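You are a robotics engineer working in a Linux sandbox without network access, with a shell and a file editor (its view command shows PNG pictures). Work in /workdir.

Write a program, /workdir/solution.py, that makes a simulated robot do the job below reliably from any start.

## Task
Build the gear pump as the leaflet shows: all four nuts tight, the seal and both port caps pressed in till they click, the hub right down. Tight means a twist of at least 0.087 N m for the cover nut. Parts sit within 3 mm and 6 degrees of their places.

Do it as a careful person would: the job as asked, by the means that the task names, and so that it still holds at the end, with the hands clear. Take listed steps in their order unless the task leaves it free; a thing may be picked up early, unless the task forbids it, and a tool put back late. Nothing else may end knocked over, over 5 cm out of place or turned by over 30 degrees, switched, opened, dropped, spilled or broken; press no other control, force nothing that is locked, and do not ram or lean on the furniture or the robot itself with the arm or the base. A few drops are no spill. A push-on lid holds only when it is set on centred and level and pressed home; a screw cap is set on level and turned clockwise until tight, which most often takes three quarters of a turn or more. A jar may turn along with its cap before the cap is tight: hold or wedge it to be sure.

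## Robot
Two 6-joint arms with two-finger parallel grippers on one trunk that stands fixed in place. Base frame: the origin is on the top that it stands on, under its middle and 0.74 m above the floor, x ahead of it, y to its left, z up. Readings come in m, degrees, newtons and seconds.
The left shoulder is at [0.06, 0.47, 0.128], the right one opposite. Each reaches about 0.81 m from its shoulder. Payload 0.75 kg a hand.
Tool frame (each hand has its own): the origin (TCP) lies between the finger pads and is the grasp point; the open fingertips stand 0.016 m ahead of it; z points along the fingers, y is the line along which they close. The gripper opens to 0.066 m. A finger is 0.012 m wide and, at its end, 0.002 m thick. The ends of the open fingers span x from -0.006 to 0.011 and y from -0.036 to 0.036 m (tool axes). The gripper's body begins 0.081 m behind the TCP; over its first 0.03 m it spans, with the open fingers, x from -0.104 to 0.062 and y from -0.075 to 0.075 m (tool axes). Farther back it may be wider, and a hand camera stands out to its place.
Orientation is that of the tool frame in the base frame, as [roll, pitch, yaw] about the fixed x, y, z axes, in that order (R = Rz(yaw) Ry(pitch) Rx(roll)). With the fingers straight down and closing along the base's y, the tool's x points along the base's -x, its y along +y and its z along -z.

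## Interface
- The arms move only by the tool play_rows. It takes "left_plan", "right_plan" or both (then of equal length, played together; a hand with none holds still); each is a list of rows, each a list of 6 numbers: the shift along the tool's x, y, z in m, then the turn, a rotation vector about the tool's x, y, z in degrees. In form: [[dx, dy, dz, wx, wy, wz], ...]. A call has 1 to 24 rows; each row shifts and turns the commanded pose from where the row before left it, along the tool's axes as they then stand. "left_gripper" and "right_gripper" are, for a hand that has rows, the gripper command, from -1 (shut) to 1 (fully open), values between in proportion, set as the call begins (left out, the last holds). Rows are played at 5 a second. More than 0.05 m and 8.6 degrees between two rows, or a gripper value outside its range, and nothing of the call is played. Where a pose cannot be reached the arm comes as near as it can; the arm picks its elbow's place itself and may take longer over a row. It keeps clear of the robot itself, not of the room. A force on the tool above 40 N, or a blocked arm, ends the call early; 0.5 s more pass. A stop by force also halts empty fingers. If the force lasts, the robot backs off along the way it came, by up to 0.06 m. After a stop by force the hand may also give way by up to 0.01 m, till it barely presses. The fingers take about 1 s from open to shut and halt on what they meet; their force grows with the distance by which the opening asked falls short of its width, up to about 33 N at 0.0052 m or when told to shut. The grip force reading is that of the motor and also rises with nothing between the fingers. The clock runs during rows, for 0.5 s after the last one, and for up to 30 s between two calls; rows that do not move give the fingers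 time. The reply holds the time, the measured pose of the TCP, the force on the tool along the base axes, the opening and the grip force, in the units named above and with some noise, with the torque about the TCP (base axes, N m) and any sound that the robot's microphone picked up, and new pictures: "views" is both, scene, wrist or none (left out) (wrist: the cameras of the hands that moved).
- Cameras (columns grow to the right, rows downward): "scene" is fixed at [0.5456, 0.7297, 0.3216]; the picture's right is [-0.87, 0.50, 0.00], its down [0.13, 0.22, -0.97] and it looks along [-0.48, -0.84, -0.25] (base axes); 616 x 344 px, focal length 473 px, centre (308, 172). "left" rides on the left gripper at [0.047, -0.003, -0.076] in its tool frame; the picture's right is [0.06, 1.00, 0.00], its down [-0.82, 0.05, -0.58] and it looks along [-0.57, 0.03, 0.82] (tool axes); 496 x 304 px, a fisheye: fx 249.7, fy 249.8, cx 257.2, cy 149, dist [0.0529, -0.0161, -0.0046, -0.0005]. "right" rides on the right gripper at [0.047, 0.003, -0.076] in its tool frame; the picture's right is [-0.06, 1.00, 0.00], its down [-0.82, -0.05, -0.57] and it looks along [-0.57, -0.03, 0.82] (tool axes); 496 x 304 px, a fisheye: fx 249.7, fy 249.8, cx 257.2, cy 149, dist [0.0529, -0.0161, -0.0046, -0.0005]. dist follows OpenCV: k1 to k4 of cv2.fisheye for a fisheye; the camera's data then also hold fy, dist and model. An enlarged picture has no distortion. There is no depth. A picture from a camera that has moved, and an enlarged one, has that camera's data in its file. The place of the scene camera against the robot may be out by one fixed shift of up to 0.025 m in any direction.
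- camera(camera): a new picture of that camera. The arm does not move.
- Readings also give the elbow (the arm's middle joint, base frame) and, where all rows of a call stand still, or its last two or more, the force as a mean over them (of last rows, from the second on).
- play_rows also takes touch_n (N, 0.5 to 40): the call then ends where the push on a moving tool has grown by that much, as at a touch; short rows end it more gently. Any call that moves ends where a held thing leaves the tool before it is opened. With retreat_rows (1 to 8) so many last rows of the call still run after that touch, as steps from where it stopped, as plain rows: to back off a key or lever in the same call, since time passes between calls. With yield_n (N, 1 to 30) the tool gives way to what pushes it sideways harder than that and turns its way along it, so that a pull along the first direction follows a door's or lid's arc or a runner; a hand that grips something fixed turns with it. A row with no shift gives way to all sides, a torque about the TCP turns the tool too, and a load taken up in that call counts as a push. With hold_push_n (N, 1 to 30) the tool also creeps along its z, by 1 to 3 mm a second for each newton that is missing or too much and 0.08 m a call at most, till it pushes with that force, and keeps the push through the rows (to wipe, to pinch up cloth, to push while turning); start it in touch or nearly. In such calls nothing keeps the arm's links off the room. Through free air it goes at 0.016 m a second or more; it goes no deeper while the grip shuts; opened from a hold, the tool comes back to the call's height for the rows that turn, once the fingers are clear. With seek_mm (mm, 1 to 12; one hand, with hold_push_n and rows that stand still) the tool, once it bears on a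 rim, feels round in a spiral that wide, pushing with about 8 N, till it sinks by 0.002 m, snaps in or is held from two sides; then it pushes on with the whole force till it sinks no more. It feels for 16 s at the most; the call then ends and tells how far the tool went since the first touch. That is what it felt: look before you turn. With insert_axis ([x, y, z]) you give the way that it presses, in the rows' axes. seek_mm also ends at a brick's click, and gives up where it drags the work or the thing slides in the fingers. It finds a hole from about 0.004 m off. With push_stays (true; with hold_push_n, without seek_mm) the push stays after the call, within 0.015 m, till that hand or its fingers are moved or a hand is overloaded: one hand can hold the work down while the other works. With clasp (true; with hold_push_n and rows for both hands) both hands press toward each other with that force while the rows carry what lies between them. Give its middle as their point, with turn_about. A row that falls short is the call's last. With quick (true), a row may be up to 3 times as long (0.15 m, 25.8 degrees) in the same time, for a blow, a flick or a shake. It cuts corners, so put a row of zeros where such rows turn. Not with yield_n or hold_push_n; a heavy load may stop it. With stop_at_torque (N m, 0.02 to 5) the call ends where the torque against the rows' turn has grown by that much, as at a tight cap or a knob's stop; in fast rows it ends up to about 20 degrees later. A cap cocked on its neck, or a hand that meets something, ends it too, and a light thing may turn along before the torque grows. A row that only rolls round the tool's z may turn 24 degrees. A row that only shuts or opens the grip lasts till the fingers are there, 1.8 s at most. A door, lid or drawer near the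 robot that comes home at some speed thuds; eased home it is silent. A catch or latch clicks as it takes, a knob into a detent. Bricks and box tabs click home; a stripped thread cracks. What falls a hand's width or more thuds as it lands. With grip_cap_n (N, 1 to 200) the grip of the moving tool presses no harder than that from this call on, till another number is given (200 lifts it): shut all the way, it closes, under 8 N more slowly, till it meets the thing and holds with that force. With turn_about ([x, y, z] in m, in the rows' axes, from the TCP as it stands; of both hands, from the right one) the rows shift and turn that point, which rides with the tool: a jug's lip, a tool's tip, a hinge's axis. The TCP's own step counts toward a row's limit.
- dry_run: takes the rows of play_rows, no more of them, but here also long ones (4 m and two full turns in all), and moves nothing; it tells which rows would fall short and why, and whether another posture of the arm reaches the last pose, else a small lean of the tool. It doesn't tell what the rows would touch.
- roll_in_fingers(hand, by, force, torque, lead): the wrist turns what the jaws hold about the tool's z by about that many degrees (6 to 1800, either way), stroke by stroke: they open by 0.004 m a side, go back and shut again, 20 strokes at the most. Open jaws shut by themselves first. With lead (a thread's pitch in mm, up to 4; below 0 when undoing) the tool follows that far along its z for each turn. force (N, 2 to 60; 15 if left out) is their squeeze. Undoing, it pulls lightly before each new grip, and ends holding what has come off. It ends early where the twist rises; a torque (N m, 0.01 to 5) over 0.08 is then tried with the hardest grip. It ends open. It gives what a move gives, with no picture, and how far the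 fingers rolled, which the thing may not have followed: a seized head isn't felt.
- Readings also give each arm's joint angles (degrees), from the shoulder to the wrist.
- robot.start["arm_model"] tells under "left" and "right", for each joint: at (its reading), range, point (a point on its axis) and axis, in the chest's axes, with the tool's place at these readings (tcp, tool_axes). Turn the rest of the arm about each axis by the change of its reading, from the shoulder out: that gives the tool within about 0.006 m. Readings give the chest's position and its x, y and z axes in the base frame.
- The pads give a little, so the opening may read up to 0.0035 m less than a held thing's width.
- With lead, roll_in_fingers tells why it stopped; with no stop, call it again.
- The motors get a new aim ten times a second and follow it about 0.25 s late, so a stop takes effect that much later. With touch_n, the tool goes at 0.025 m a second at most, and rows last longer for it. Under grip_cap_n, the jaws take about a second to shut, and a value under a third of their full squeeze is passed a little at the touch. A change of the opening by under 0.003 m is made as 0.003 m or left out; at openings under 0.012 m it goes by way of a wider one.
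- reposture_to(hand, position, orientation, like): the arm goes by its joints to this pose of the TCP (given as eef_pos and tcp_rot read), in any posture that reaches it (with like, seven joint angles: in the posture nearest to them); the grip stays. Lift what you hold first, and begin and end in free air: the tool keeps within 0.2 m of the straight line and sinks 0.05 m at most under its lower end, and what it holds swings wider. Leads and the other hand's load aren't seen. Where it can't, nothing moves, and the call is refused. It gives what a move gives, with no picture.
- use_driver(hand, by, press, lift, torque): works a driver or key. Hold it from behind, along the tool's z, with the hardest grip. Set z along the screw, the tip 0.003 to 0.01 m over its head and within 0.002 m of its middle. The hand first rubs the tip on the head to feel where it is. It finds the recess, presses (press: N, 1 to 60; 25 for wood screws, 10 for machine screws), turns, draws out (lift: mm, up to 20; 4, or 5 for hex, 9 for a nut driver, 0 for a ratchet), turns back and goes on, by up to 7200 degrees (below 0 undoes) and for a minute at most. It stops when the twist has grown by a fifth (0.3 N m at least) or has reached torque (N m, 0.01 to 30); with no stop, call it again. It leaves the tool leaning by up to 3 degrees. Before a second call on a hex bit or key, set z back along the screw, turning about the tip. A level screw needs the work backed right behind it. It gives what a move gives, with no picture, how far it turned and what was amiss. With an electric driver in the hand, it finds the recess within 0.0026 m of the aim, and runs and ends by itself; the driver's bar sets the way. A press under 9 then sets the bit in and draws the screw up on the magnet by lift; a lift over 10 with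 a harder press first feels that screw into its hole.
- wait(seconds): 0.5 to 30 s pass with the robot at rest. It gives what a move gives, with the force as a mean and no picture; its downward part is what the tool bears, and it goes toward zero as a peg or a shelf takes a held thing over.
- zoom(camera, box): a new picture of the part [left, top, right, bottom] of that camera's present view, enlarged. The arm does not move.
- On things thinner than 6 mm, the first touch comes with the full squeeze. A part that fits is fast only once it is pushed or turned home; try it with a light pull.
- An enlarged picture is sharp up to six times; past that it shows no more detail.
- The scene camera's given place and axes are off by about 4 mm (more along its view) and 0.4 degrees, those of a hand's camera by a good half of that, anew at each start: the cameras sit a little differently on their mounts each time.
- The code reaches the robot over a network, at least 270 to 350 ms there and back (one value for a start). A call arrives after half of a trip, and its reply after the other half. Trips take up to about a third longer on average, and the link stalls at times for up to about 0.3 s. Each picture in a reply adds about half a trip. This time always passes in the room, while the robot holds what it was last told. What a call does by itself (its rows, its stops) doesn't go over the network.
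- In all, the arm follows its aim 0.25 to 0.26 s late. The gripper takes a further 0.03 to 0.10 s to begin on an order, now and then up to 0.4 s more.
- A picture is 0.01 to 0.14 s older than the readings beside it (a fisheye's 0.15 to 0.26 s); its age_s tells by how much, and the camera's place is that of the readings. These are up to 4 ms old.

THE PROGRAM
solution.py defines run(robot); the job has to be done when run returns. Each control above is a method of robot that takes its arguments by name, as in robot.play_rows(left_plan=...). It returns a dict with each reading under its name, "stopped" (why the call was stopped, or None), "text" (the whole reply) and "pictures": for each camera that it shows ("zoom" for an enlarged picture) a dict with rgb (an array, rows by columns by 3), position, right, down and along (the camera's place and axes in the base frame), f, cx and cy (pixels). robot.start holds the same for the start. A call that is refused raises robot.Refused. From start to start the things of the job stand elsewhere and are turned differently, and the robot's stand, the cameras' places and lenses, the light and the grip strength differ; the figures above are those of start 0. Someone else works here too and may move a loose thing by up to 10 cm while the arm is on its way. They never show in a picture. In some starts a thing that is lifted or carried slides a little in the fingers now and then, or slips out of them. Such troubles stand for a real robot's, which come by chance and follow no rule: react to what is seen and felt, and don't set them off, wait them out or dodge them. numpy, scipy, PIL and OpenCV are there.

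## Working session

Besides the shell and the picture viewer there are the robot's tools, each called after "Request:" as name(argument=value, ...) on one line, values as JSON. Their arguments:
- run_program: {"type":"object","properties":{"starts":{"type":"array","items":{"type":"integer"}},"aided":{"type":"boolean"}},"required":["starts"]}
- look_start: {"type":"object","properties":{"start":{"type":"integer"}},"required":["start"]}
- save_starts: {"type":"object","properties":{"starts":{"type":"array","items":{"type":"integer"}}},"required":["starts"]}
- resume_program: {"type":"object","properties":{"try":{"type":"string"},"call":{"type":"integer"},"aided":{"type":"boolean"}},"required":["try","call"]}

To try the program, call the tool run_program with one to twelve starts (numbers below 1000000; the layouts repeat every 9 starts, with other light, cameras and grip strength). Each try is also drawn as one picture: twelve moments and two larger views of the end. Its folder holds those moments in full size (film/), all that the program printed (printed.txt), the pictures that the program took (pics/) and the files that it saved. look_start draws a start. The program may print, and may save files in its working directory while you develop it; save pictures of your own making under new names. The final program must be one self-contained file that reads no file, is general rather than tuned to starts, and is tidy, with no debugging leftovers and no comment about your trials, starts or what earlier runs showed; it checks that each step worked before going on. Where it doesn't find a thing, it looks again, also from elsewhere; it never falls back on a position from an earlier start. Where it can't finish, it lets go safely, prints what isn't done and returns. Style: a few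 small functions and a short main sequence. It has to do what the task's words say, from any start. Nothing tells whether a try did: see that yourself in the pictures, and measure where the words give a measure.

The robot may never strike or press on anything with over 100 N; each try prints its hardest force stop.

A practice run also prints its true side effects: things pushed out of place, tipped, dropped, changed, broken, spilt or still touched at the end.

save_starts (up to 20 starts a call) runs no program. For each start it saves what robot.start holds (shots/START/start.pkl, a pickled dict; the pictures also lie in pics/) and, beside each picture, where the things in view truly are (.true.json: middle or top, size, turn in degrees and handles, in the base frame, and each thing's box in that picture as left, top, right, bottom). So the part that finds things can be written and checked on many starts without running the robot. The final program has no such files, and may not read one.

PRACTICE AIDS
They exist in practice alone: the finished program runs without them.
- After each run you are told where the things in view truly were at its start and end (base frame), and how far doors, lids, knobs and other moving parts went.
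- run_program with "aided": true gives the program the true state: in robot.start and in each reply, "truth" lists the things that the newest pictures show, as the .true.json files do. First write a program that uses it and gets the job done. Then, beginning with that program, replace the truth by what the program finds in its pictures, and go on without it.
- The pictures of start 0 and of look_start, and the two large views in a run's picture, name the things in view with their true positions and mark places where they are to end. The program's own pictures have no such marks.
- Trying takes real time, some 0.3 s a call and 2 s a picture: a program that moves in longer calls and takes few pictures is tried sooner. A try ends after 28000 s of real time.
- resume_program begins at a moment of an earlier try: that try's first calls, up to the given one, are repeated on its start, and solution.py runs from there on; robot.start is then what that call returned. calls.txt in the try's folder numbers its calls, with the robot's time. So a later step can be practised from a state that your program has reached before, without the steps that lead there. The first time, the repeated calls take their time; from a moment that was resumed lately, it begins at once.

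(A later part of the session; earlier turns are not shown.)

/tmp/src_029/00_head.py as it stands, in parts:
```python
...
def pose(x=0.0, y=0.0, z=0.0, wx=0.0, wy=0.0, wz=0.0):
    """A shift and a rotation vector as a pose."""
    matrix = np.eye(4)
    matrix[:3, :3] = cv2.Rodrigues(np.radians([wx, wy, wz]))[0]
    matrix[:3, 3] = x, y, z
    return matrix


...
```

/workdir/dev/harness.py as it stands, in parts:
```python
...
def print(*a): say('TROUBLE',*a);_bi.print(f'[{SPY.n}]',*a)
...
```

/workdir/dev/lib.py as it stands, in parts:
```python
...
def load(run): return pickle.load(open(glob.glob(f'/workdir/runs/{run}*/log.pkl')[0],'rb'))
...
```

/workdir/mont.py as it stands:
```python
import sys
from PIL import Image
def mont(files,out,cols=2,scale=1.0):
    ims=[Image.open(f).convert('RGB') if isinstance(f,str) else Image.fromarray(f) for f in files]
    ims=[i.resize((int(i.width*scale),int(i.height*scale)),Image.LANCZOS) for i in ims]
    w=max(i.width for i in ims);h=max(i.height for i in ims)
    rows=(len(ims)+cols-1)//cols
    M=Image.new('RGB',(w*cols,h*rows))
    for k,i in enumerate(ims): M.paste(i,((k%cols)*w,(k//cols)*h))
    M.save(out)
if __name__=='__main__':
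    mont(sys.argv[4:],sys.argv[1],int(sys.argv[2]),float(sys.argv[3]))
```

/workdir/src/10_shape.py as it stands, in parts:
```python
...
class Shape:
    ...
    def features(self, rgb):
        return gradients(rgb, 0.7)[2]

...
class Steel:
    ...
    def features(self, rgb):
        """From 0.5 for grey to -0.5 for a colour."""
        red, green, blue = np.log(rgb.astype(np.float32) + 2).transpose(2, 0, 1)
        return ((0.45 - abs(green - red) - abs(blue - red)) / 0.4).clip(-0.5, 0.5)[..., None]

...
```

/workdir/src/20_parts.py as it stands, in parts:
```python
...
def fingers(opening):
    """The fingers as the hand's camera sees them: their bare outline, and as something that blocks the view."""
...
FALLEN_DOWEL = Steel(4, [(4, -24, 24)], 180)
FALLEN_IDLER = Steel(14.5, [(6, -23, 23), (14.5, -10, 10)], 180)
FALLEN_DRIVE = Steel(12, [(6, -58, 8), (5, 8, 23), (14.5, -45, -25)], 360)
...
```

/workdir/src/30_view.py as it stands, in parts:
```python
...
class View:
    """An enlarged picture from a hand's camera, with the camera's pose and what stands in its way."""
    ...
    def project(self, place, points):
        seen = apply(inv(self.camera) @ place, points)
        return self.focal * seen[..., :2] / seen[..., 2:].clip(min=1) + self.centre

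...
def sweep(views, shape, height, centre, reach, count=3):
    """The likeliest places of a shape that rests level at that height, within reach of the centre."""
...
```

```bash
cd /workdir; cat dev/harness.py dev/j.py dev/k.py; echo ------; cat dev/t56.py; echo -----; cat dev/t57.py; echo ----; cat dev/lib.py; cat dev/ed.py; ls runs | tail -30
```

```text
# ---------------------------------------------------------------- dev harness
import pickle as _pk, time as _tm, traceback as _tb, base64 as _b64, zlib as _zl
np.set_printoptions(precision=2,suppress=True,linewidth=200)
LOG=[];EV=[];TXT=[]
def say(*a): TXT.append(' '.join(str(np.round(x,2)) if isinstance(x,(float,np.ndarray,np.floating)) else str(x) for x in a))
def sname(s): return next((k for k,v in globals().items() if v is s and k.isupper()),'fingers' if s is not None else 'None')
class Spy:
    def __init__(s,r): s._r=r;s.start=r.start;s.Refused=r.Refused;s.n=0;s.clock=r.start.get('clock',0)
    def __getattr__(s,k):
        def f(**kw):
            s.n+=1
            try: r=getattr(s._r,k)(**kw)
            except s.Refused as e: say('REFUSED',k,e);LOG.append(dict(call=k,kw=kw,n=s.n,refused=str(e)));raise
            LOG.append(dict(call=k,kw=kw,n=s.n,r=r));s.clock=r.get('clock',s.clock)
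            if k not in('zoom','camera','dry_run'):
                ex=[l for l in r['text'].split('\n') if not l.startswith(('clock','left_','right_','chest','left joints','right joints'))]
                if ex: say('   #',s.n,k,' | '.join(ex)[:400])
            return r
        return f
def _wrap(cls,name,after):
    f=getattr(cls,name)
    def g(self,*a,**k):
        r=f(self,*a,**k);after(self,r,*a,**k);return r
    setattr(cls,name,g)
def _rep(arm,tag,T,k):
    e=arm.miss(T);R=arm.reply;h=arm.side
    say(f'  {arm.robot.n} t{arm.robot.clock} {h[0]} {tag}',np.round(apply(T,(0,0,16)),1),'err',np.round(e,1),np.round(unpose(arm.tool@inv(T))[3:],1),'F',R[h+'_force'],'w',round(arm.opening,1),{a:b for a,b in k.items() if a in('push',)} or '')
    EV.append(dict(ev='move',tag=tag,n=arm.robot.n,side=h,goal=arm.goal,q=arm.q,aim=arm.aim,way=arm.way,k=k,T=T,tool=arm.tool))
def _moved(arm,r,*tools,**k): _rep(arm,'mv',tools[-1],k)
def _arrived(arm,r,tool,*a,**k): _rep(arm,'ARR',tool,k)
def _gripped(arm,r,o,*a,**k): say(f'  {arm.robot.n} grip {o:.1f} -> w {arm.opening:.1f} f',arm.reply[arm.side+'_grasp_force'],np.round(apply(arm.tool,(0,0,16)),1))
_wrap(Arm,'arrive',_arrived);_wrap(Arm,'grip',_gripped)
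def _looked(arm,v,*a,**k):
    v.n=arm.robot.n;say(f'  {v.n} look f{v.focal:.0f}');EV.append(dict(ev='look',n=v.n,side=arm.side,camera=v.camera,tool=v.tool,q=v.q,opening=arm.opening,at=a[0],screens=[(sname(s),p) for s,p in v.screens]))
DEPTH=[0]
def _rec(v,shape,guess,place,tag):
    EV.append(dict(ev='fit',n=v.n,shape=sname(shape),guess=guess,place=place,camera=v.camera,tool=v.tool,opening=getattr(v,'opening',66),screens=[(sname(s),p) for s,p in v.screens]))
    u=unpose(level(place));say(f'    {tag}@{v.n}',sname(shape),np.round(u[[0,1,2,5]],1),'d',np.round(unpose(inv(guess)@place),1),'sup',v.support(shape,place))
def _fitted(v,r,shape,place,*a,**k):
    if sname(shape)!='fingers' and not DEPTH[0]: _rec(v,shape,place,r[0],'fit')
_s0=View.search
def _s1(v,shape,guesses,*a,**k):
    DEPTH[0]+=1
    try: r=_s0(v,shape,guesses,*a,**k)
    finally: DEPTH[0]-=1
    _rec(v,shape,guesses[len(guesses)//2],r[1],'search');return r
View.search=_s1
def _noted(arm,r,*a): say('    cal',arm.offset,unpose(inv(arm.given_mount)@arm.mount),float(arm.lift),'last',np.round(arm.misfit[-6:],1),'rms',float(arm.misfit.std()))
_wrap(Arm,'move',_moved);_wrap(Arm,'look',_looked);_wrap(View,'fit',_fitted);_wrap(Arm,'note',_noted)
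_l0=Arm.look
def _l1(arm,*a,**k):
    v=_l0(arm,*a,**k);v.opening=arm.opening;return v
Arm.look=_l1
import builtins as _bi
def print(*a): say('TROUBLE',*a);_bi.print(f'[{SPY.n}]',*a)
def _rolled(arm,r,by): say(f'  {arm.robot.n} roll {by:.0f} turned {arm.turned} T',arm.reply[arm.side+'_wrist_torque'][2],'w',round(arm.opening,1),np.round(apply(arm.tool,(0,0,16)),1))
_wrap(Arm,'roll',_rolled)
def _reached(arm,r,tools,room): say(f'  {arm.robot.n} reach',r,room,np.round(apply(tools[-1],(0,0,16))),'q',np.round(arm.joints_for(tools[-1])))
_wrap(Arm,'reaches',_reached)
def _after(name,fn):
    f=globals()[name]
    def g(*a,**k):
        t=_tm.process_time();r=f(*a,**k);fn(r,_tm.process_time()-t,*a,**k);return r
    globals()[name]=g
_after('inspect',lambda r,t,job,arm,step,seat,least: say('CHECK',step.part.name,'least',least,None if r is None else np.round(unpose(inv(seat)@r),1)))
_after('choose_grip',lambda r,t,arm,part,place,seat,opening,rods: say('  GRIP',part.name,r,'clear',None if r is None else float(clearance(grasp(part,place,r),opening,rods)),'cpu',t))
_after('spot',lambda r,t,arm,view,part,centre,radius: say('  SPOT',sname(part.shape),np.round(centre),[np.round(p[:3,3]).tolist() for p in r],'cpu',t))
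_after('look_in_hand',lambda r,t,arm,grasped: say('  HAND',np.round(unpose(arm.held@inv(grasped))[3:],1),np.round((arm.held-grasped)[:3,3],1)))
_after('pick',lambda r,t,job,arm,part,guess,seat: say('  PICK',part.name,r))
_after('lower',lambda r,t,arm,seat,mouth,stop: say('  LOWER',r,float(arm.height_over(seat))))
import io as _io
STATE=None;SNAPS={}
class _P(_pk.Pickler):
    def persistent_id(s,o):
        if o is SPY: return 'SPY'
        if type(o).__name__=='Step': return ('STEP',STEPS.index(o))
        if type(o).__name__=='Part': return ('PART',[x.part for x in STEPS].index(o)) if sname(o)=='fingers' else sname(o)
        if type(o).__name__=='Shape':
            n=sname(o);return n if n!='fingers' else None
        if isinstance(o,type) and o.__name__ in('Arm','View','Shape','Part','Job'): return o.__name__
class _U(_pk.Unpickler):
    def persistent_load(s,n): return globals()[n] if isinstance(n,str) else STEPS[n[1]] if n[0]=='STEP' else STEPS[n[1]].part
def snap(obj):
    b=_io.BytesIO();_P(b).dump(obj);SNAPS[SPY.n]=_zl.compress(b.getvalue());say('SNAP',SPY.n)
def restore(): return _U(_io.BytesIO(_zl.decompress(STATE['snap']))).load() if STATE and STATE.get('snap') else None
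def dump():
    _pk.dump(dict(log=LOG,ev=EV,start=SPY.start,snaps=SNAPS),open('log.pkl','wb'));open('trace.txt','w').write('\n'.join(TXT)+'\n')
def run(robot):
    global SPY,STATE
    SPY=Spy(robot);t=_tm.time()
    if robot.start['clock']>0:
        STATE=_pk.loads(_zl.decompress(_b64.b64decode(STATE_B64)));SPY.n=STATE['n']
        SPY.start=dict(STATE['start'],**{k:v for k,v in robot.start.items() if k not in('pictures','arm_model')})
    try: main(SPY)
    except Exception: _bi.print(_tb.format_exc()[-900:]);say(_tb.format_exc())
    finally: _bi.print('calls',SPY.n,'clock',SPY.clock,'real',round(_tm.time()-t));dump()
_i0=install
def install(job,step):
    snap(job);say('STEP',STEPS.index(step),step.part.name,'t',SPY.clock);_i0(job,step)
_m0=main
def main(robot):
    job=restore()
    if job is None: return _m0(robot)
    for a in job.arms.values(): a.read(robot.start)
    try:
        for step in STEPS:
            if step not in job.fitted: install(job,step)
    except (Trouble,robot.Refused) as t: print('Stopped',t)
    withdraw(job)
def things(robot,names):
    r=robot.camera(camera='right')
    return [x for x in r['truth'] if 'centre' in x and any(n in x['name'] for n in names) and 'tray' not in x['name']]
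def main(robot):
    job=Job(robot);arm=job.use('right');survey(arm);snap(job)
    rng=np.random.default_rng(int(abs(robot.start['pictures']['right']['position'][0])*1e6))
    for i in 0,1,4,5,18,16:
        step=STEPS[i];arm.last_seen=None;seat=arm.places[FIXTURE]@pose(*step.seat);say('STEP',i,step.part.name)
        try:
            tray_shape,slot=job.slots[step.part.shape].pop(0)
            if not pick(job,arm,step.part,arm.places[tray_shape]@slot,seat): continue
            tool=arm.placing(best_turn(arm,seat),80)
            tool=pose(x=rng.uniform(0,120),y=-60)@tool
            aims=[a for t in arm.route(tool) for a in arm.course(arm.joints_for(t),30)]
            k=int(rng.integers(4,len(aims)-2));arm.play(aims[:k]);arm.part=None;say('DROP at',arm.tool[:3,3]);arm.play(aims[k:k+3],40);arm.resync();rise(arm)
        except Trouble as t: print(t);arm.part=None
    snap(job)
    look_down(arm,140,-140)
    T=things(robot,['dowel','gear','seal','cap'])
    for x in T:
        say('TRUE',x)
        if 'case' in x['name'] or abs(x['tilt'])<20: continue
        c=np.array(x['centre'])*1000
        if c[2]<-50 or not (-30<c[0]<380 and -420<c[1]<100): continue
        look_down(arm,*(c[:2]+rng.uniform(-40,40,2)),75)
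        for az,lean in ((x['yaw']+rng.choice([0,180]),-30),(x['yaw'],-12)):
            az=arm.facing+wrap(az-arm.facing,180)
            tool=downward(c[0],c[1],max(c[2]+30,45),az,lean)
            if clearance(tool,OPEN,[rod(arm.places[FIXTURE]@pose(a,b),STUD_TOP,4) for a,b in STUDS])>5 and arm.reaches(arm.route(tool),5):
                try: arm.travel(tool,OPEN);arm.look(pose(*c),70)
                except Trouble as t: print(t)
------
from lib import *
SH={'dowel pin':(FALLEN_DOWEL,24),'idler gear':(FALLEN_IDLER,23),'drive gear':(FALLEN_DRIVE,40.5)}
D=[]
for d in sorted(glob.glob('/workdir/runs/030_*')):
    L=load(d.split('/')[-1]);n=max(L['snaps']);V=views(L);T=open(d+'/trace.txt').read().split('\n');cur=None
    job=pickle.loads(pickle.dumps(None))
    for l in T:
        if l.startswith('TRUE'): cur=eval(l[5:])
        elif cur and ' look f' in l and cur['name'] in SH:
            v=V[int(l.split()[0])];D.append((d[-1],v,cur))
pickle.dump([(a,dict(rgb=v.rgb,f=v.focal,cx=v.centre[0]+.5,cy=v.centre[1]+.5),v.q,v.camera,v.tool,v.n,c) for a,v,c in D],open('/tmp/fallen.pkl','wb'))
print(len(D),D[0][2])
ims=[overlay(v,[],pose(*np.array(c['centre'])*1000),55,250,0,f"{a} {v.n} {c['yaw']:.0f} {c['tilt']}") for a,v,c in D]
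mont(ims[:48],'/tmp/a.png',8)
-----
from lib import *
class Fake:
    places={FIXTURE:pose(113,15,30)}
    def bench(s,x,y): return 0
K={'dowel pin':(Part('d',FALLEN_DOWEL,8,1.5,0.3,rests=(0,16)),0),'idler gear':(Part('i',FALLEN_IDLER,12,11,0.3,rests=(0,16)),0),'drive gear':(Part('g',FALLEN_DRIVE,12,11,0.3,rests=(0,16)),40.5-58)}
D=pickle.load(open('/tmp/fallen.pkl','rb'));ims=[]
for a,pic,q,cam,tool,n,c in D:
    v=View(pic,q,fingers(66)[1],[]);v.camera,v.tool=cam,tool;part,mid=K[c['name']];C=np.array(c['centre'])*1000
    t=time.time();S=part.shape
    if tool[2,3]>200:
        ray=cam[:3,2];centre=(cam[:3,3]-ray*cam[2,3]/ray[2])[:2]
        P=spot(Fake(),v,part,centre,75);R=[recognise_steel(v,S,p,2,[]) for p in P];print()
    else: R=[recognise(Fake(),v,part,pose(*C[:2]),15)]
    print(a,n,c['name'][:5],c['tilt'],'%.1fs'%(time.time()-t),*[f"| {s:.2f} {np.round(apply(p,(mid,0,S.face))-C).astype(int).tolist()} {wrap(yaw(p)-c['yaw']-90,180):.0f}" for s,p in R[:3]],end='  ##  ')
----
"""loads the source pieces for offline work"""
import glob,pickle,sys,os,time
sys.path.insert(0,'/workdir')
from mont import mont
from scipy.optimize import least_squares
for _f in sorted(glob.glob('/workdir/src/[0-9]*.py')): exec(compile(open(_f).read(),_f,'exec'))
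np.set_printoptions(precision=2,suppress=True,linewidth=200)
def load(run): return pickle.load(open(glob.glob(f'/workdir/runs/{run}*/log.pkl')[0],'rb'))
def camT(p): return frame([p['right'],p['down'],p['along']],p['position'])
def draw(v,shape,T,sc=1,col=(255,0,255),im=None):
    if im is None: im=cv2.resize(v.rgb,None,fx=sc,fy=sc,interpolation=cv2.INTER_CUBIC)
    for u in (v.project(T,v.visible(shape,T)[:,:3])+.5)*sc-.5:
        x,y=int(round(u[0])),int(round(u[1]));im[y:y+1+(sc>1),x:x+1+(sc>1)]=col
    return im
def crop(v,im,T,r,sc,size=480,z=0):
    c=(v.project(T,np.array([0,0,z]))+.5)*sc;h=r*v.scale(T)*sc
    M=np.array([[size/2/h,0,size/2-c[0]*size/2/h],[0,size/2/h,size/2-c[1]*size/2/h]]);return cv2.warpAffine(im,M,(size,size),flags=cv2.INTER_CUBIC)
def overlay(v,items,T,r,size=480,z=0,text=''):
    """crop round T with the edge samples drawn afterwards"""
    im=crop(v,v.rgb,T,r,1,size,z);c=v.project(T,np.array([0,0,z]));k=size/2/(r*v.scale(T))
    for (shape,P),col in zip(items,[(255,0,255),(255,255,0),(0,255,255),(255,80,0)]*9):
        for u in (v.project(P,v.visible(shape,P)[:,:3])-c-.5)*k+size/2: cv2.circle(im,(int(round(u[0])),int(round(u[1]))),1,col,-1)
    cv2.putText(im,text,(4,16),0,.5,(255,255,0),1);return im
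def bundle(views,Ts,model,par,free,spread,widths=(4,3,2,1.5,1.2,1,1,1,1),prior=1.0):
    par=dict(par);p0=dict(par);Ts=list(Ts);T0=list(Ts);n=len(Ts)
    for w in widths:
        S=model(par);obs=[]
        for v,T in zip(views,Ts):
            eye=apply(inv(T),v.camera[:3,3]);H=S.hulls;S.hulls=[];allr=S.samples(eye);S.hulls=H;vis=v.visible(S,T)
            idx=np.array([np.abs(allr-r).sum(1).argmin() for r in vis]);px,nn=v.normals(T,vis);o,wt=v.offsets(px,nn,w);obs.append((idx,px+o[:,None]*nn,nn,np.sqrt(wt)/w,eye,len(allr),allr))
        dR=[]
        for k in free:
            d=[]
            for sg in(1e-3,-1e-3):
                S2=model(dict(par,**{k:par[k]+sg}));S2.hulls=[];d=[S2.samples(o[4]) for o in obs]
                if all(len(a)==o[5] for a,o in zip(d,obs)): d=[(a-o[6])[:,:3]/sg for a,o in zip(d,obs)];break
            dR.append(d)
        def f(x):
            r=[]
            for i,(v,T,o) in enumerate(zip(views,Ts,obs)):
                P=o[6][:,:3]+sum(x[6*n+j]*dR[j][i] for j in range(len(free)));TT=T@pose(*x[6*i:6*i+6])
                r+=[((v.project(TT,P[o[0]])-o[1])*o[2]).sum(1)*o[3],unpose(inv(T0[i])@TT)/spread]
            return np.r_[np.concatenate(r),[(par[k]+x[6*n+j]-p0[k])/prior for j,k in enumerate(free)]]
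        s=least_squares(f,np.zeros(6*n+len(free)),max_nfev=4)
        for j,k in enumerate(free): par[k]+=s.x[6*n+j]
        Ts=[T@pose(*s.x[6*i:6*i+6]) for i,T in enumerate(Ts)]
    print({k:round(float(par[k]),2) for k in free},'support',[round(v.support(model(par),T),2) for v,T in zip(views,Ts)]);return Ts,par
def views(L):
    R={e['n']:e for e in L['log']};V={}
    for e in L['ev']:
        if e['ev']=='look':
            v=View(R[e['n']]['r']['pictures']['zoom'],e['q'],fingers(e['opening'])[1],[(globals()[s],p) for s,p in e['screens']]);v.camera,v.tool,v.at,v.opening,v.n=e['camera'],e['tool'],e['at'],e['opening'],e['n'];V[e['n']]=v
    return V
def fits(L,n): return [e for e in L['ev'] if e['ev']=='fit' and e['n']==n]
def sheet(L,ns,cols=4,size=300,out='/tmp/a.png',dots=True):
    V=views(L);ims=[]
    for n in ns:
        v=V[n];im=cv2.resize(v.rgb,(size,size),interpolation=cv2.INTER_AREA);k=size/v.rgb.shape[0]
        last={}
        for e in fits(L,n): last[e['shape']]=e
        for e,col in zip(last.values() if dots else (),[(255,0,255),(0,255,255),(255,255,0)]*3):
            for u in (v.project(e['place'],v.visible(globals()[e['shape']],e['place'])[:,:3])+.5)*k: im[int(u[1]),int(u[0])]=col
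        cv2.putText(im,str(n),(3,14),0,.5,(255,255,0),1);ims.append(im)
    mont(ims,out,cols)
def recal(L,side,V,good=0.7,verbose=True,start=None,skip=()):
    class Rb: start=L['start']
    arm=Arm(Rb,side);mine=[e['n'] for e in L['ev'] if e['ev']=='look' and e['side']==side];arm.opening=V[mine[0]].opening
    find_fingers(arm,[V[n] for n in mine[:3]]);done=set();cal=arm.calibrate;k=0;arm.ns=[]
    for e in L['ev'][::1]:
        if e['ev']!='fit' or e['n'] not in mine or (e['n'],e['shape']) in done or e['n'] in skip or not e['shape'].endswith(('FIXTURE','TRAY')): continue
        v=V[e['n']];S=globals()[e['shape']];v.camera,v.tool=e['camera'],e['tool']
        if v.support(S,e['place'])<good or len(v.visible(S,e['place']))<100: continue
        done.add((e['n'],e['shape']));P,I=v.fit(S,e['place'],LOOSE);k+=1;arm.calibrate=cal if k<3 else (lambda:0);arm.note(v,S,P,I);arm.ns.append(e['n'])
    cal();cal()
    if verbose: print(side,arm.offset,round(arm.lift,1),unpose(inv(arm.given_mount)@arm.mount),{n:unpose(p)[[0,1,2,5]] for n in globals() for s,p in arm.places.items() if globals()[n] is s and n.isupper()})
    arm.shift={}
    for n in mine:
        old=next(e for e in L['ev'] if e['ev']=='look' and e['n']==n)['camera'];arm.update(V[n]);D=arm.shift[n]=V[n].camera@inv(old);V[n].screens=[(s,D@p) for s,p in V[n].screens]
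    return arm
def shared(V,ns,T,model,par,free,spread=(.25,.25,.25,.15,.15,.4),widths=(6,4,3,2,1.5,1.2,1.2),prior=1.0):
    """one common place (x,y,yaw free via ox,oy,oa) for several views"""
    def m(p):
        S=model(p);P=pose(p['ox'],p['oy'],0,wz=p['oa']);S2=Shape([np.c_[apply(P,S.edges[:,:3]),S.edges[:,3:]@P[:3,:3].T]],[(*apply(P,(x,y,0))[:2],r,a,b) for x,y,r,a,b in S.rods]);S2.hulls=[np.c_[h[:,:3]@P[:3,:3].T,h[:,3]-h[:,:3]@P[:3,:3].T@P[:3,3]] for h in S.hulls];return S2
    Ts,p=bundle([V[n] for n in ns],[T]*len(ns),m,dict(par,ox=0,oy=0,oa=0),free+['ox','oy','oa'],np.array(spread),widths,prior)
    return [t@pose(p['ox'],p['oy'],0,wz=p['oa']) for t in Ts],p
def sub(f,a,b,n=1):
    s=open(f).read();assert s.count(a)>=1,(f,a);assert n==0 or s.count(a)==n,(f,a,s.count(a));open(f,'w').write(s.replace(a,b))
H,S,T,V,A,U,P,F,J=['/workdir/src/'+x+'.py' for x in '00_head 10_shape 20_parts 30_view 40_arm 50_survey 60_pick 70_fit 80_job'.split()]
028_start202
028_start203
028_start204
028_start205
028_start206
028_start207
028_start208
028_start209
028_start210
028_start211
029_start300
029_start301
029_start302
029_start303
029_start304
029_start305
029_start306
029_start307
029_start308
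029_start309
029_start310
029_start311
030_start0
030_start1
030_start2
030_start4
030_start5
030_start6
030_start7
030_start8
```

```bash
cd /workdir/dev; ls /tmp/fallen.pkl && cat > t58.py <<'E'
from lib import *
D=pickle.load(open('/tmp/fallen.pkl','rb'));ims=[]
for a,pic,q,cam,tool,n,c in D:
    if tool[2,3]<200: continue
    v=View(pic,q,fingers(66)[1],[]);v.camera,v.tool=cam,tool
    g=FALLEN_DOWEL.features(v.rgb)[...,0]
    im=cv2.resize(v.rgb,(200,200),interpolation=cv2.INTER_AREA);g=cv2.resize(np.uint8((g+.5)*255),(200,200),interpolation=cv2.INTER_AREA)
    u=v.project(pose(*np.array(c['centre'])*1000),np.zeros(3))*200/v.rgb.shape[0]
    cv2.circle(im,(int(u[0]),int(u[1])),4,(255,0,255),1);cv2.putText(im,f"{a} {n} {c['name'][:5]}",(3,14),0,.5,(255,255,0),1)
    ims+=[im,np.dstack([g]*3)]
print(len(ims)//2);mont(ims[:48],'/tmp/a.png',8)
E
python3 t58.py
```

```text
/tmp/fallen.pkl
25
```

View /tmp/a.png

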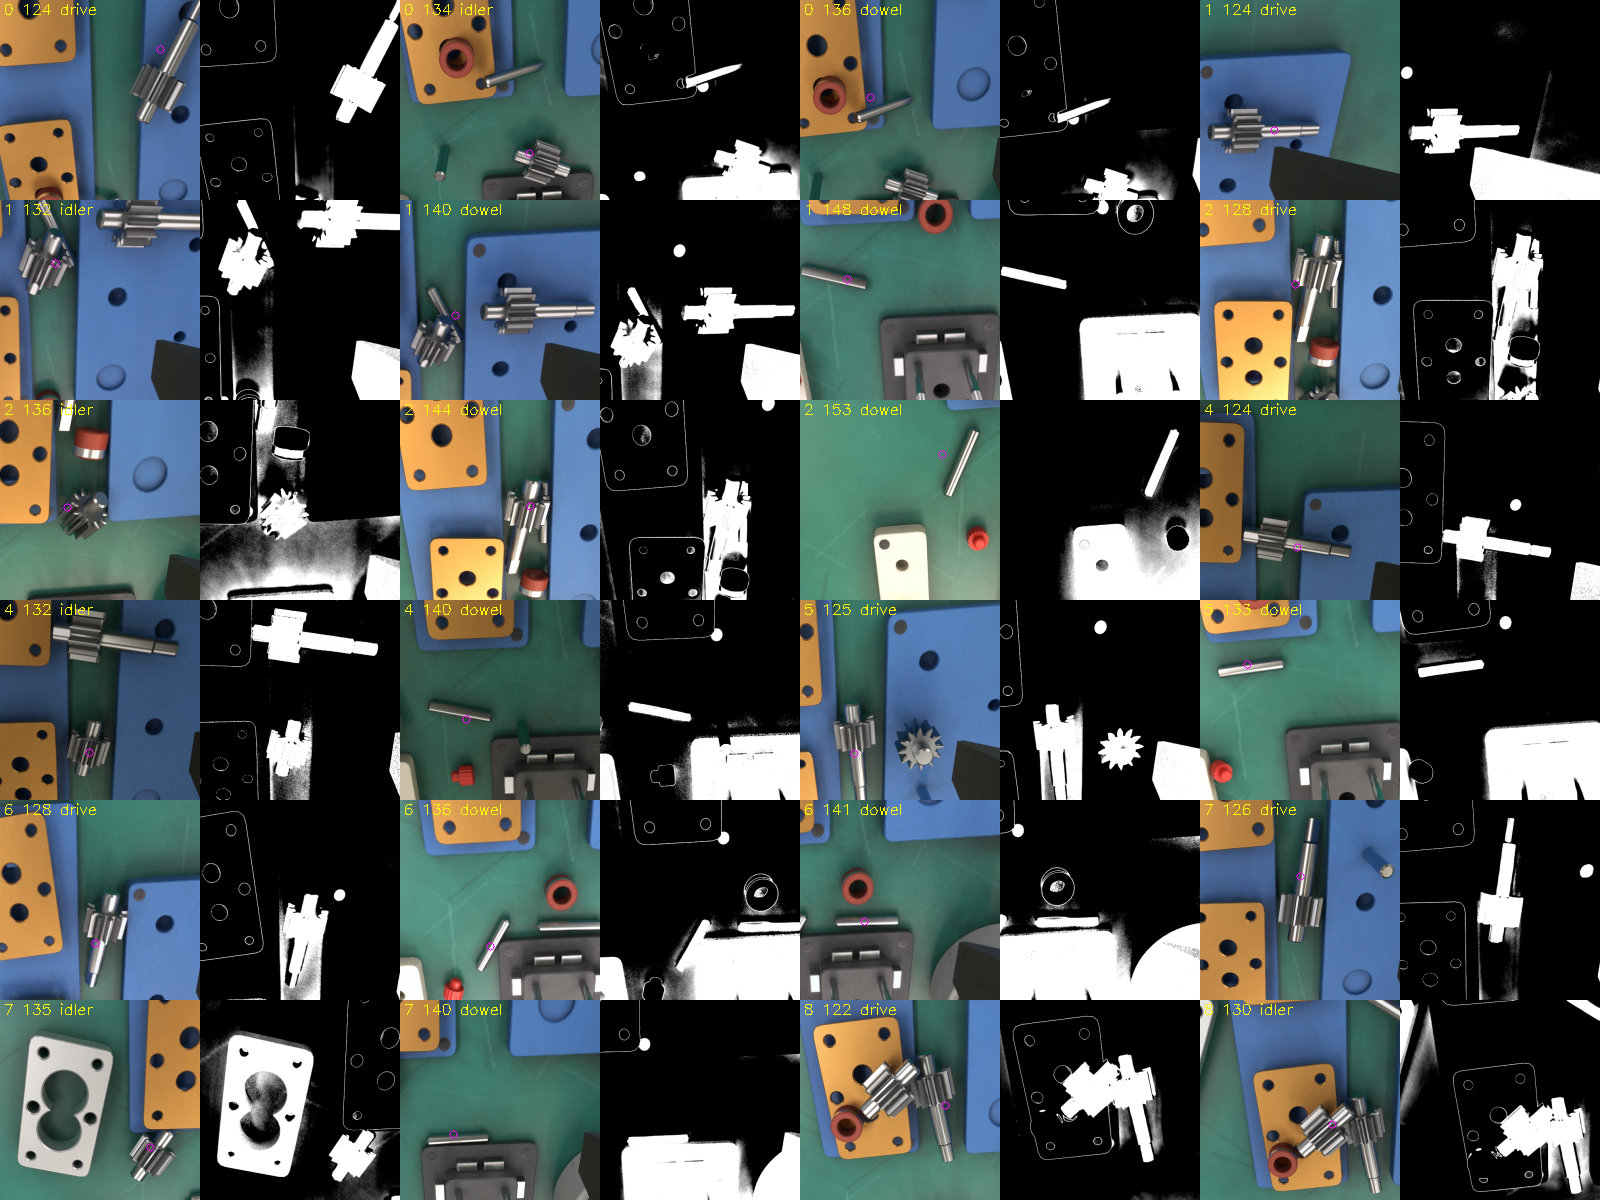

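```bash
cd /workdir/dev; cat > t59.py <<'E'
from lib import *
K={'dowel pin':(FALLEN_DOWEL,0),'idler gear':(FALLEN_IDLER,0),'drive gear':(FALLEN_DRIVE,40.5-58)}
D=pickle.load(open('/tmp/fallen.pkl','rb'));ims=[]
for a,pic,q,cam,tool,n,c in D:
    if tool[2,3]<200: continue
    v=View(pic,q,fingers(66)[1],[]);v.camera,v.tool=cam,tool;S,mid=K[c['name']];C=np.array(c['centre'])*1000
    ray=cam[:3,2];centre=(cam[:3,3]-ray*cam[2,3]/ray[2])[:2];t=time.time()
    R=sweep([v],S,0,centre,75,4);t=time.time()-t
    im=cv2.resize(v.rgb,(260,260),interpolation=cv2.INTER_AREA);k=260/v.rgb.shape[0]
    for (s,p),col in zip(R,[(255,0,255),(255,255,0),(0,255,255),(255,80,0)]):
        for u in v.project(p,S.points[S.inside][::7])*k: cv2.circle(im,(int(u[0]),int(u[1])),0,col,-1)
    cv2.putText(im,f"{a} {n} {c['name'][:5]} {t:.1f}s",(3,14),0,.5,(255,255,0),1)
    cv2.putText(im,' '.join(f"{s:.2f}" for s,p in R),(3,250),0,.5,(255,255,0),1);ims.append(im)
mont(ims[:24],'/tmp/a.png',6)
E
python3 t59.py
```

```text
(no output)
```

View /tmp/a.png

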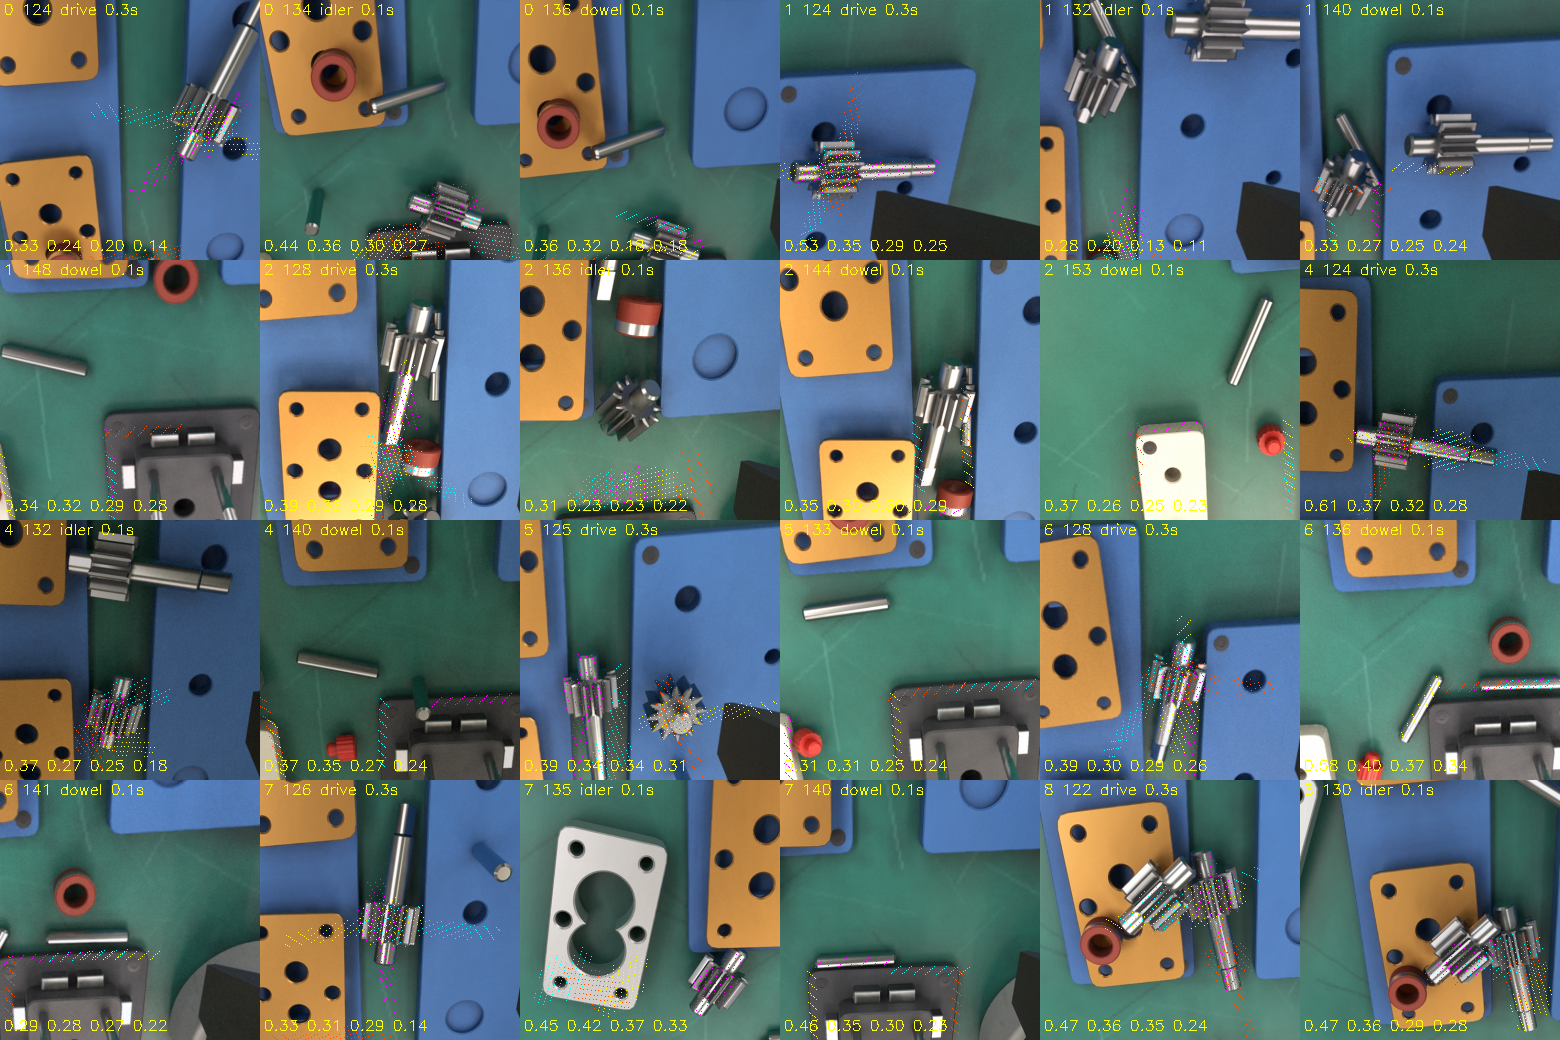

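```bash
cd /workdir/dev; sed -i 's/ray=cam\[:3,2\];/ray=cam[:3,:3]@np.r_[(np.array(v.rgb.shape[1::-1])\/2-v.centre)\/v.focal,1];/' t59.py t57.py; python3 t59.py; python3 t57.py
```

```text
0 124 drive 102 3.9s | 0.65 [-8, 10, -1] -9  ##  0 128 drive 102 0.5s | 0.68 [-7, 7, -1] -13  ##  0 131 drive 102 0.5s | 0.61 [-7, 8, -1] -9  ##  
0 134 idler 90 1.0s | 0.48 [-10, -4, 16] 20 | 0.45 [25, 20, 16] 48 | 0.33 [15, -59, 0] 36  ##  
0 136 dowel 56 1.0s | 0.68 [-6, 14, -12] 19 | 0.38 [-40, 74, -12] -29 | 0.37 [-38, 65, 4] -25  ##  0 139 dowel 56 0.1s | 0.70 [-4, 13, -12] 15  ##  
1 124 drive 102 4.0s | 0.62 [3, 2, -1] 12 | 0.49 [36, 1, -1] 12  ##  1 127 drive 102 0.5s | 0.66 [8, -2, -1] 4  ##  1 130 drive 102 0.5s | 0.61 [8, 1, -1] 12  ##  
1 132 idler 69 1.0s | 0.61 [-51, -24, 12] 66 | 0.54 [9, 4, -4] -46  ##  1 135 idler 69 0.1s | 0.60 [9, 1, 12] -42  ##  1 138 idler 69 0.1s | 0.56 [7, 3, 12] 82  ##  
1 140 dowel 90 1.1s | 0.51 [8, 0, 0] -1 | 0.47 [-81, 4, 0] 63 | 0.41 [-71, -3, 16] 63  ##  1 143 dowel 90 0.1s | 0.55 [9, -1, 0] -1  ##  1 146 dowel 90 0.1s | 0.54 [9, 0, 0] -1  ##  
1 148 dowel 90 1.0s | 0.96 [7, -6, 16] 0 | 0.46 [-45, 33, 0] 16  ##  1 151 dowel 90 0.1s | 0.84 [9, -1, 0] 0  ##  
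2 128 drive 102 4.2s | 0.40 [-3, 34, 15] 41 | 0.38 [-9, 23, 15] 29 | 0.40 [-23, 5, -1] 61  ##  2 131 drive 102 0.5s | 0.56 [-10, 8, 15] 41  ##  2 134 drive 102 0.5s | 0.42 [-8, 7, 15] 37  ##  
2 136 idler 127 1.0s | 0.42 [-12, 1, 12] -17 | 0.33 [1, -58, 12] 7 | 0.30 [-19, 56, -4] -5  ##  2 139 idler 127 0.1s | 0.55 [-10, 8, 12] 67  ##  2 142 idler 127 0.1s | 0.45 [-9, 5, -4] 63  ##  
2 144 dowel 90 1.0s | 0.49 [17, 10, 0] -6 | 0.46 [-11, 17, 0] -2 | 0.44 [-11, 7, 0] -2  ##  2 147 dowel 90 0.1s | 0.50 [-9, 5, 0] 2  ##  2 150 dowel 90 0.1s | 0.49 [-10, 9, 16] 2  ##  
2 153 dowel 90 1.0s | 0.84 [-10, 4, 16] 2 | 0.40 [31, 46, 16] -66  ##  2 156 dowel 90 0.1s | 0.84 [-13, 8, 0] 2  ##  
4 124 drive 77 4.1s | 0.70 [2, -5, 7] -14 | 0.66 [1, 1, -9] -14  ##  4 127 drive 77 0.5s | 0.70 [2, -7, 7] -10  ##  4 130 drive 77 0.5s | 0.71 [1, -7, 7] -14  ##  
4 132 idler 90 1.1s | 0.64 [3, -84, 16] -88 | 0.49 [5, -10, 16] -8 | 0.47 [-37, -74, 0] -88  ##  4 135 idler 90 0.1s | 0.71 [3, -8, 16] 0  ##  4 138 idler 90 0.1s | 0.70 [4, -6, 16] 0  ##  
4 140 dowel 90 1.1s | 0.82 [4, -12, 16] -3 | 0.37 [-72, 12, 16] 13  ##  
5 125 drive 90 5.1s | 0.43 [7, -3, 13] -10 | 0.40 [-15, 8, -3] -2 | 0.42 [-14, 2, 13] -2  ##  5 128 drive 90 0.7s | 0.72 [-1, 1, 13] 2  ##  5 131 drive 90 0.6s | 0.66 [-4, 1, 13] 2  ##  
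5 133 dowel 90 1.2s | 0.94 [-2, 2, 0] 0 | 0.33 [-51, 51, 0] -4  ##  5 136 dowel 90 0.1s | 0.96 [-3, 2, 0] 0  ##  5 139 dowel 90 0.1s | 0.89 [-3, 3, 0] 0  ##  
6 128 drive 102 4.8s | 0.48 [-11, 0, 15] 8  ##  6 131 drive 102 0.6s | 0.59 [-4, 1, 15] -8  ##  6 134 drive 102 0.6s | 0.59 [-1, 1, 15] -12  ##  
6 136 dowel 90 1.3s | 0.74 [-61, -13, 0] -59 | 0.68 [-55, -20, 16] -63 | 0.54 [-2, -7, 16] 1  ##  6 139 dowel 90 0.1s | 0.80 [-2, 0, 0] 1  ##  
6 141 dowel 90 1.1s | 0.73 [0, -5, 16] -2  ##  6 144 dowel 90 0.1s | 0.83 [-2, 0, 0] -2  ##  
7 126 drive 102 4.8s | 0.63 [-1, 1, 15] -13  ##  7 129 drive 102 0.9s | 0.62 [0, 1, 15] -13  ##  7 132 drive 102 0.6s | 0.55 [-3, 2, 15] -17  ##  
7 135 idler 90 1.4s | 0.53 [1, 1, 16] 0 | 0.43 [91, -12, 0] 8 | 0.42 [51, -1, 0] 28  ##  7 138 idler 90 0.1s | 0.73 [0, 2, 16] 0  ##  
7 140 dowel 90 1.2s | 0.56 [-3, 4, 0] -1 | 0.44 [23, 26, 16] 87 | 0.30 [-44, 12, 0] -1  ##  
8 122 drive 90 4.9s | 0.58 [6, 1, 13] -2  ##  8 125 drive 90 0.6s | 0.71 [6, 4, 13] -2  ##  8 128 drive 90 0.6s | 0.58 [4, 3, 13] 2  ##  
8 130 idler 90 1.3s | 0.46 [14, 14, -20] 25 | 0.45 [14, 7, -4] 25 | 0.43 [-37, 47, -20] 41  ##  8 133 idler 90 0.1s | 0.64 [-23, 8, -4] 61  ##  8 136 idler 90 0.1s | 0.49 [-21, 7, -4] 61  ##  
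8 138 dowel 114 1.3s | 0.95 [6, 6, -9] 13 | 0.42 [-2, 82, 7] -39 | 0.35 [-3, 90, -9] -39  ##  8 141 dowel 114 0.1s | 0.88 [8, 3, -9] 17  ##  8 144 dowel 114 0.1s | 0.72 [10, 5, -9] 13  ##  
```

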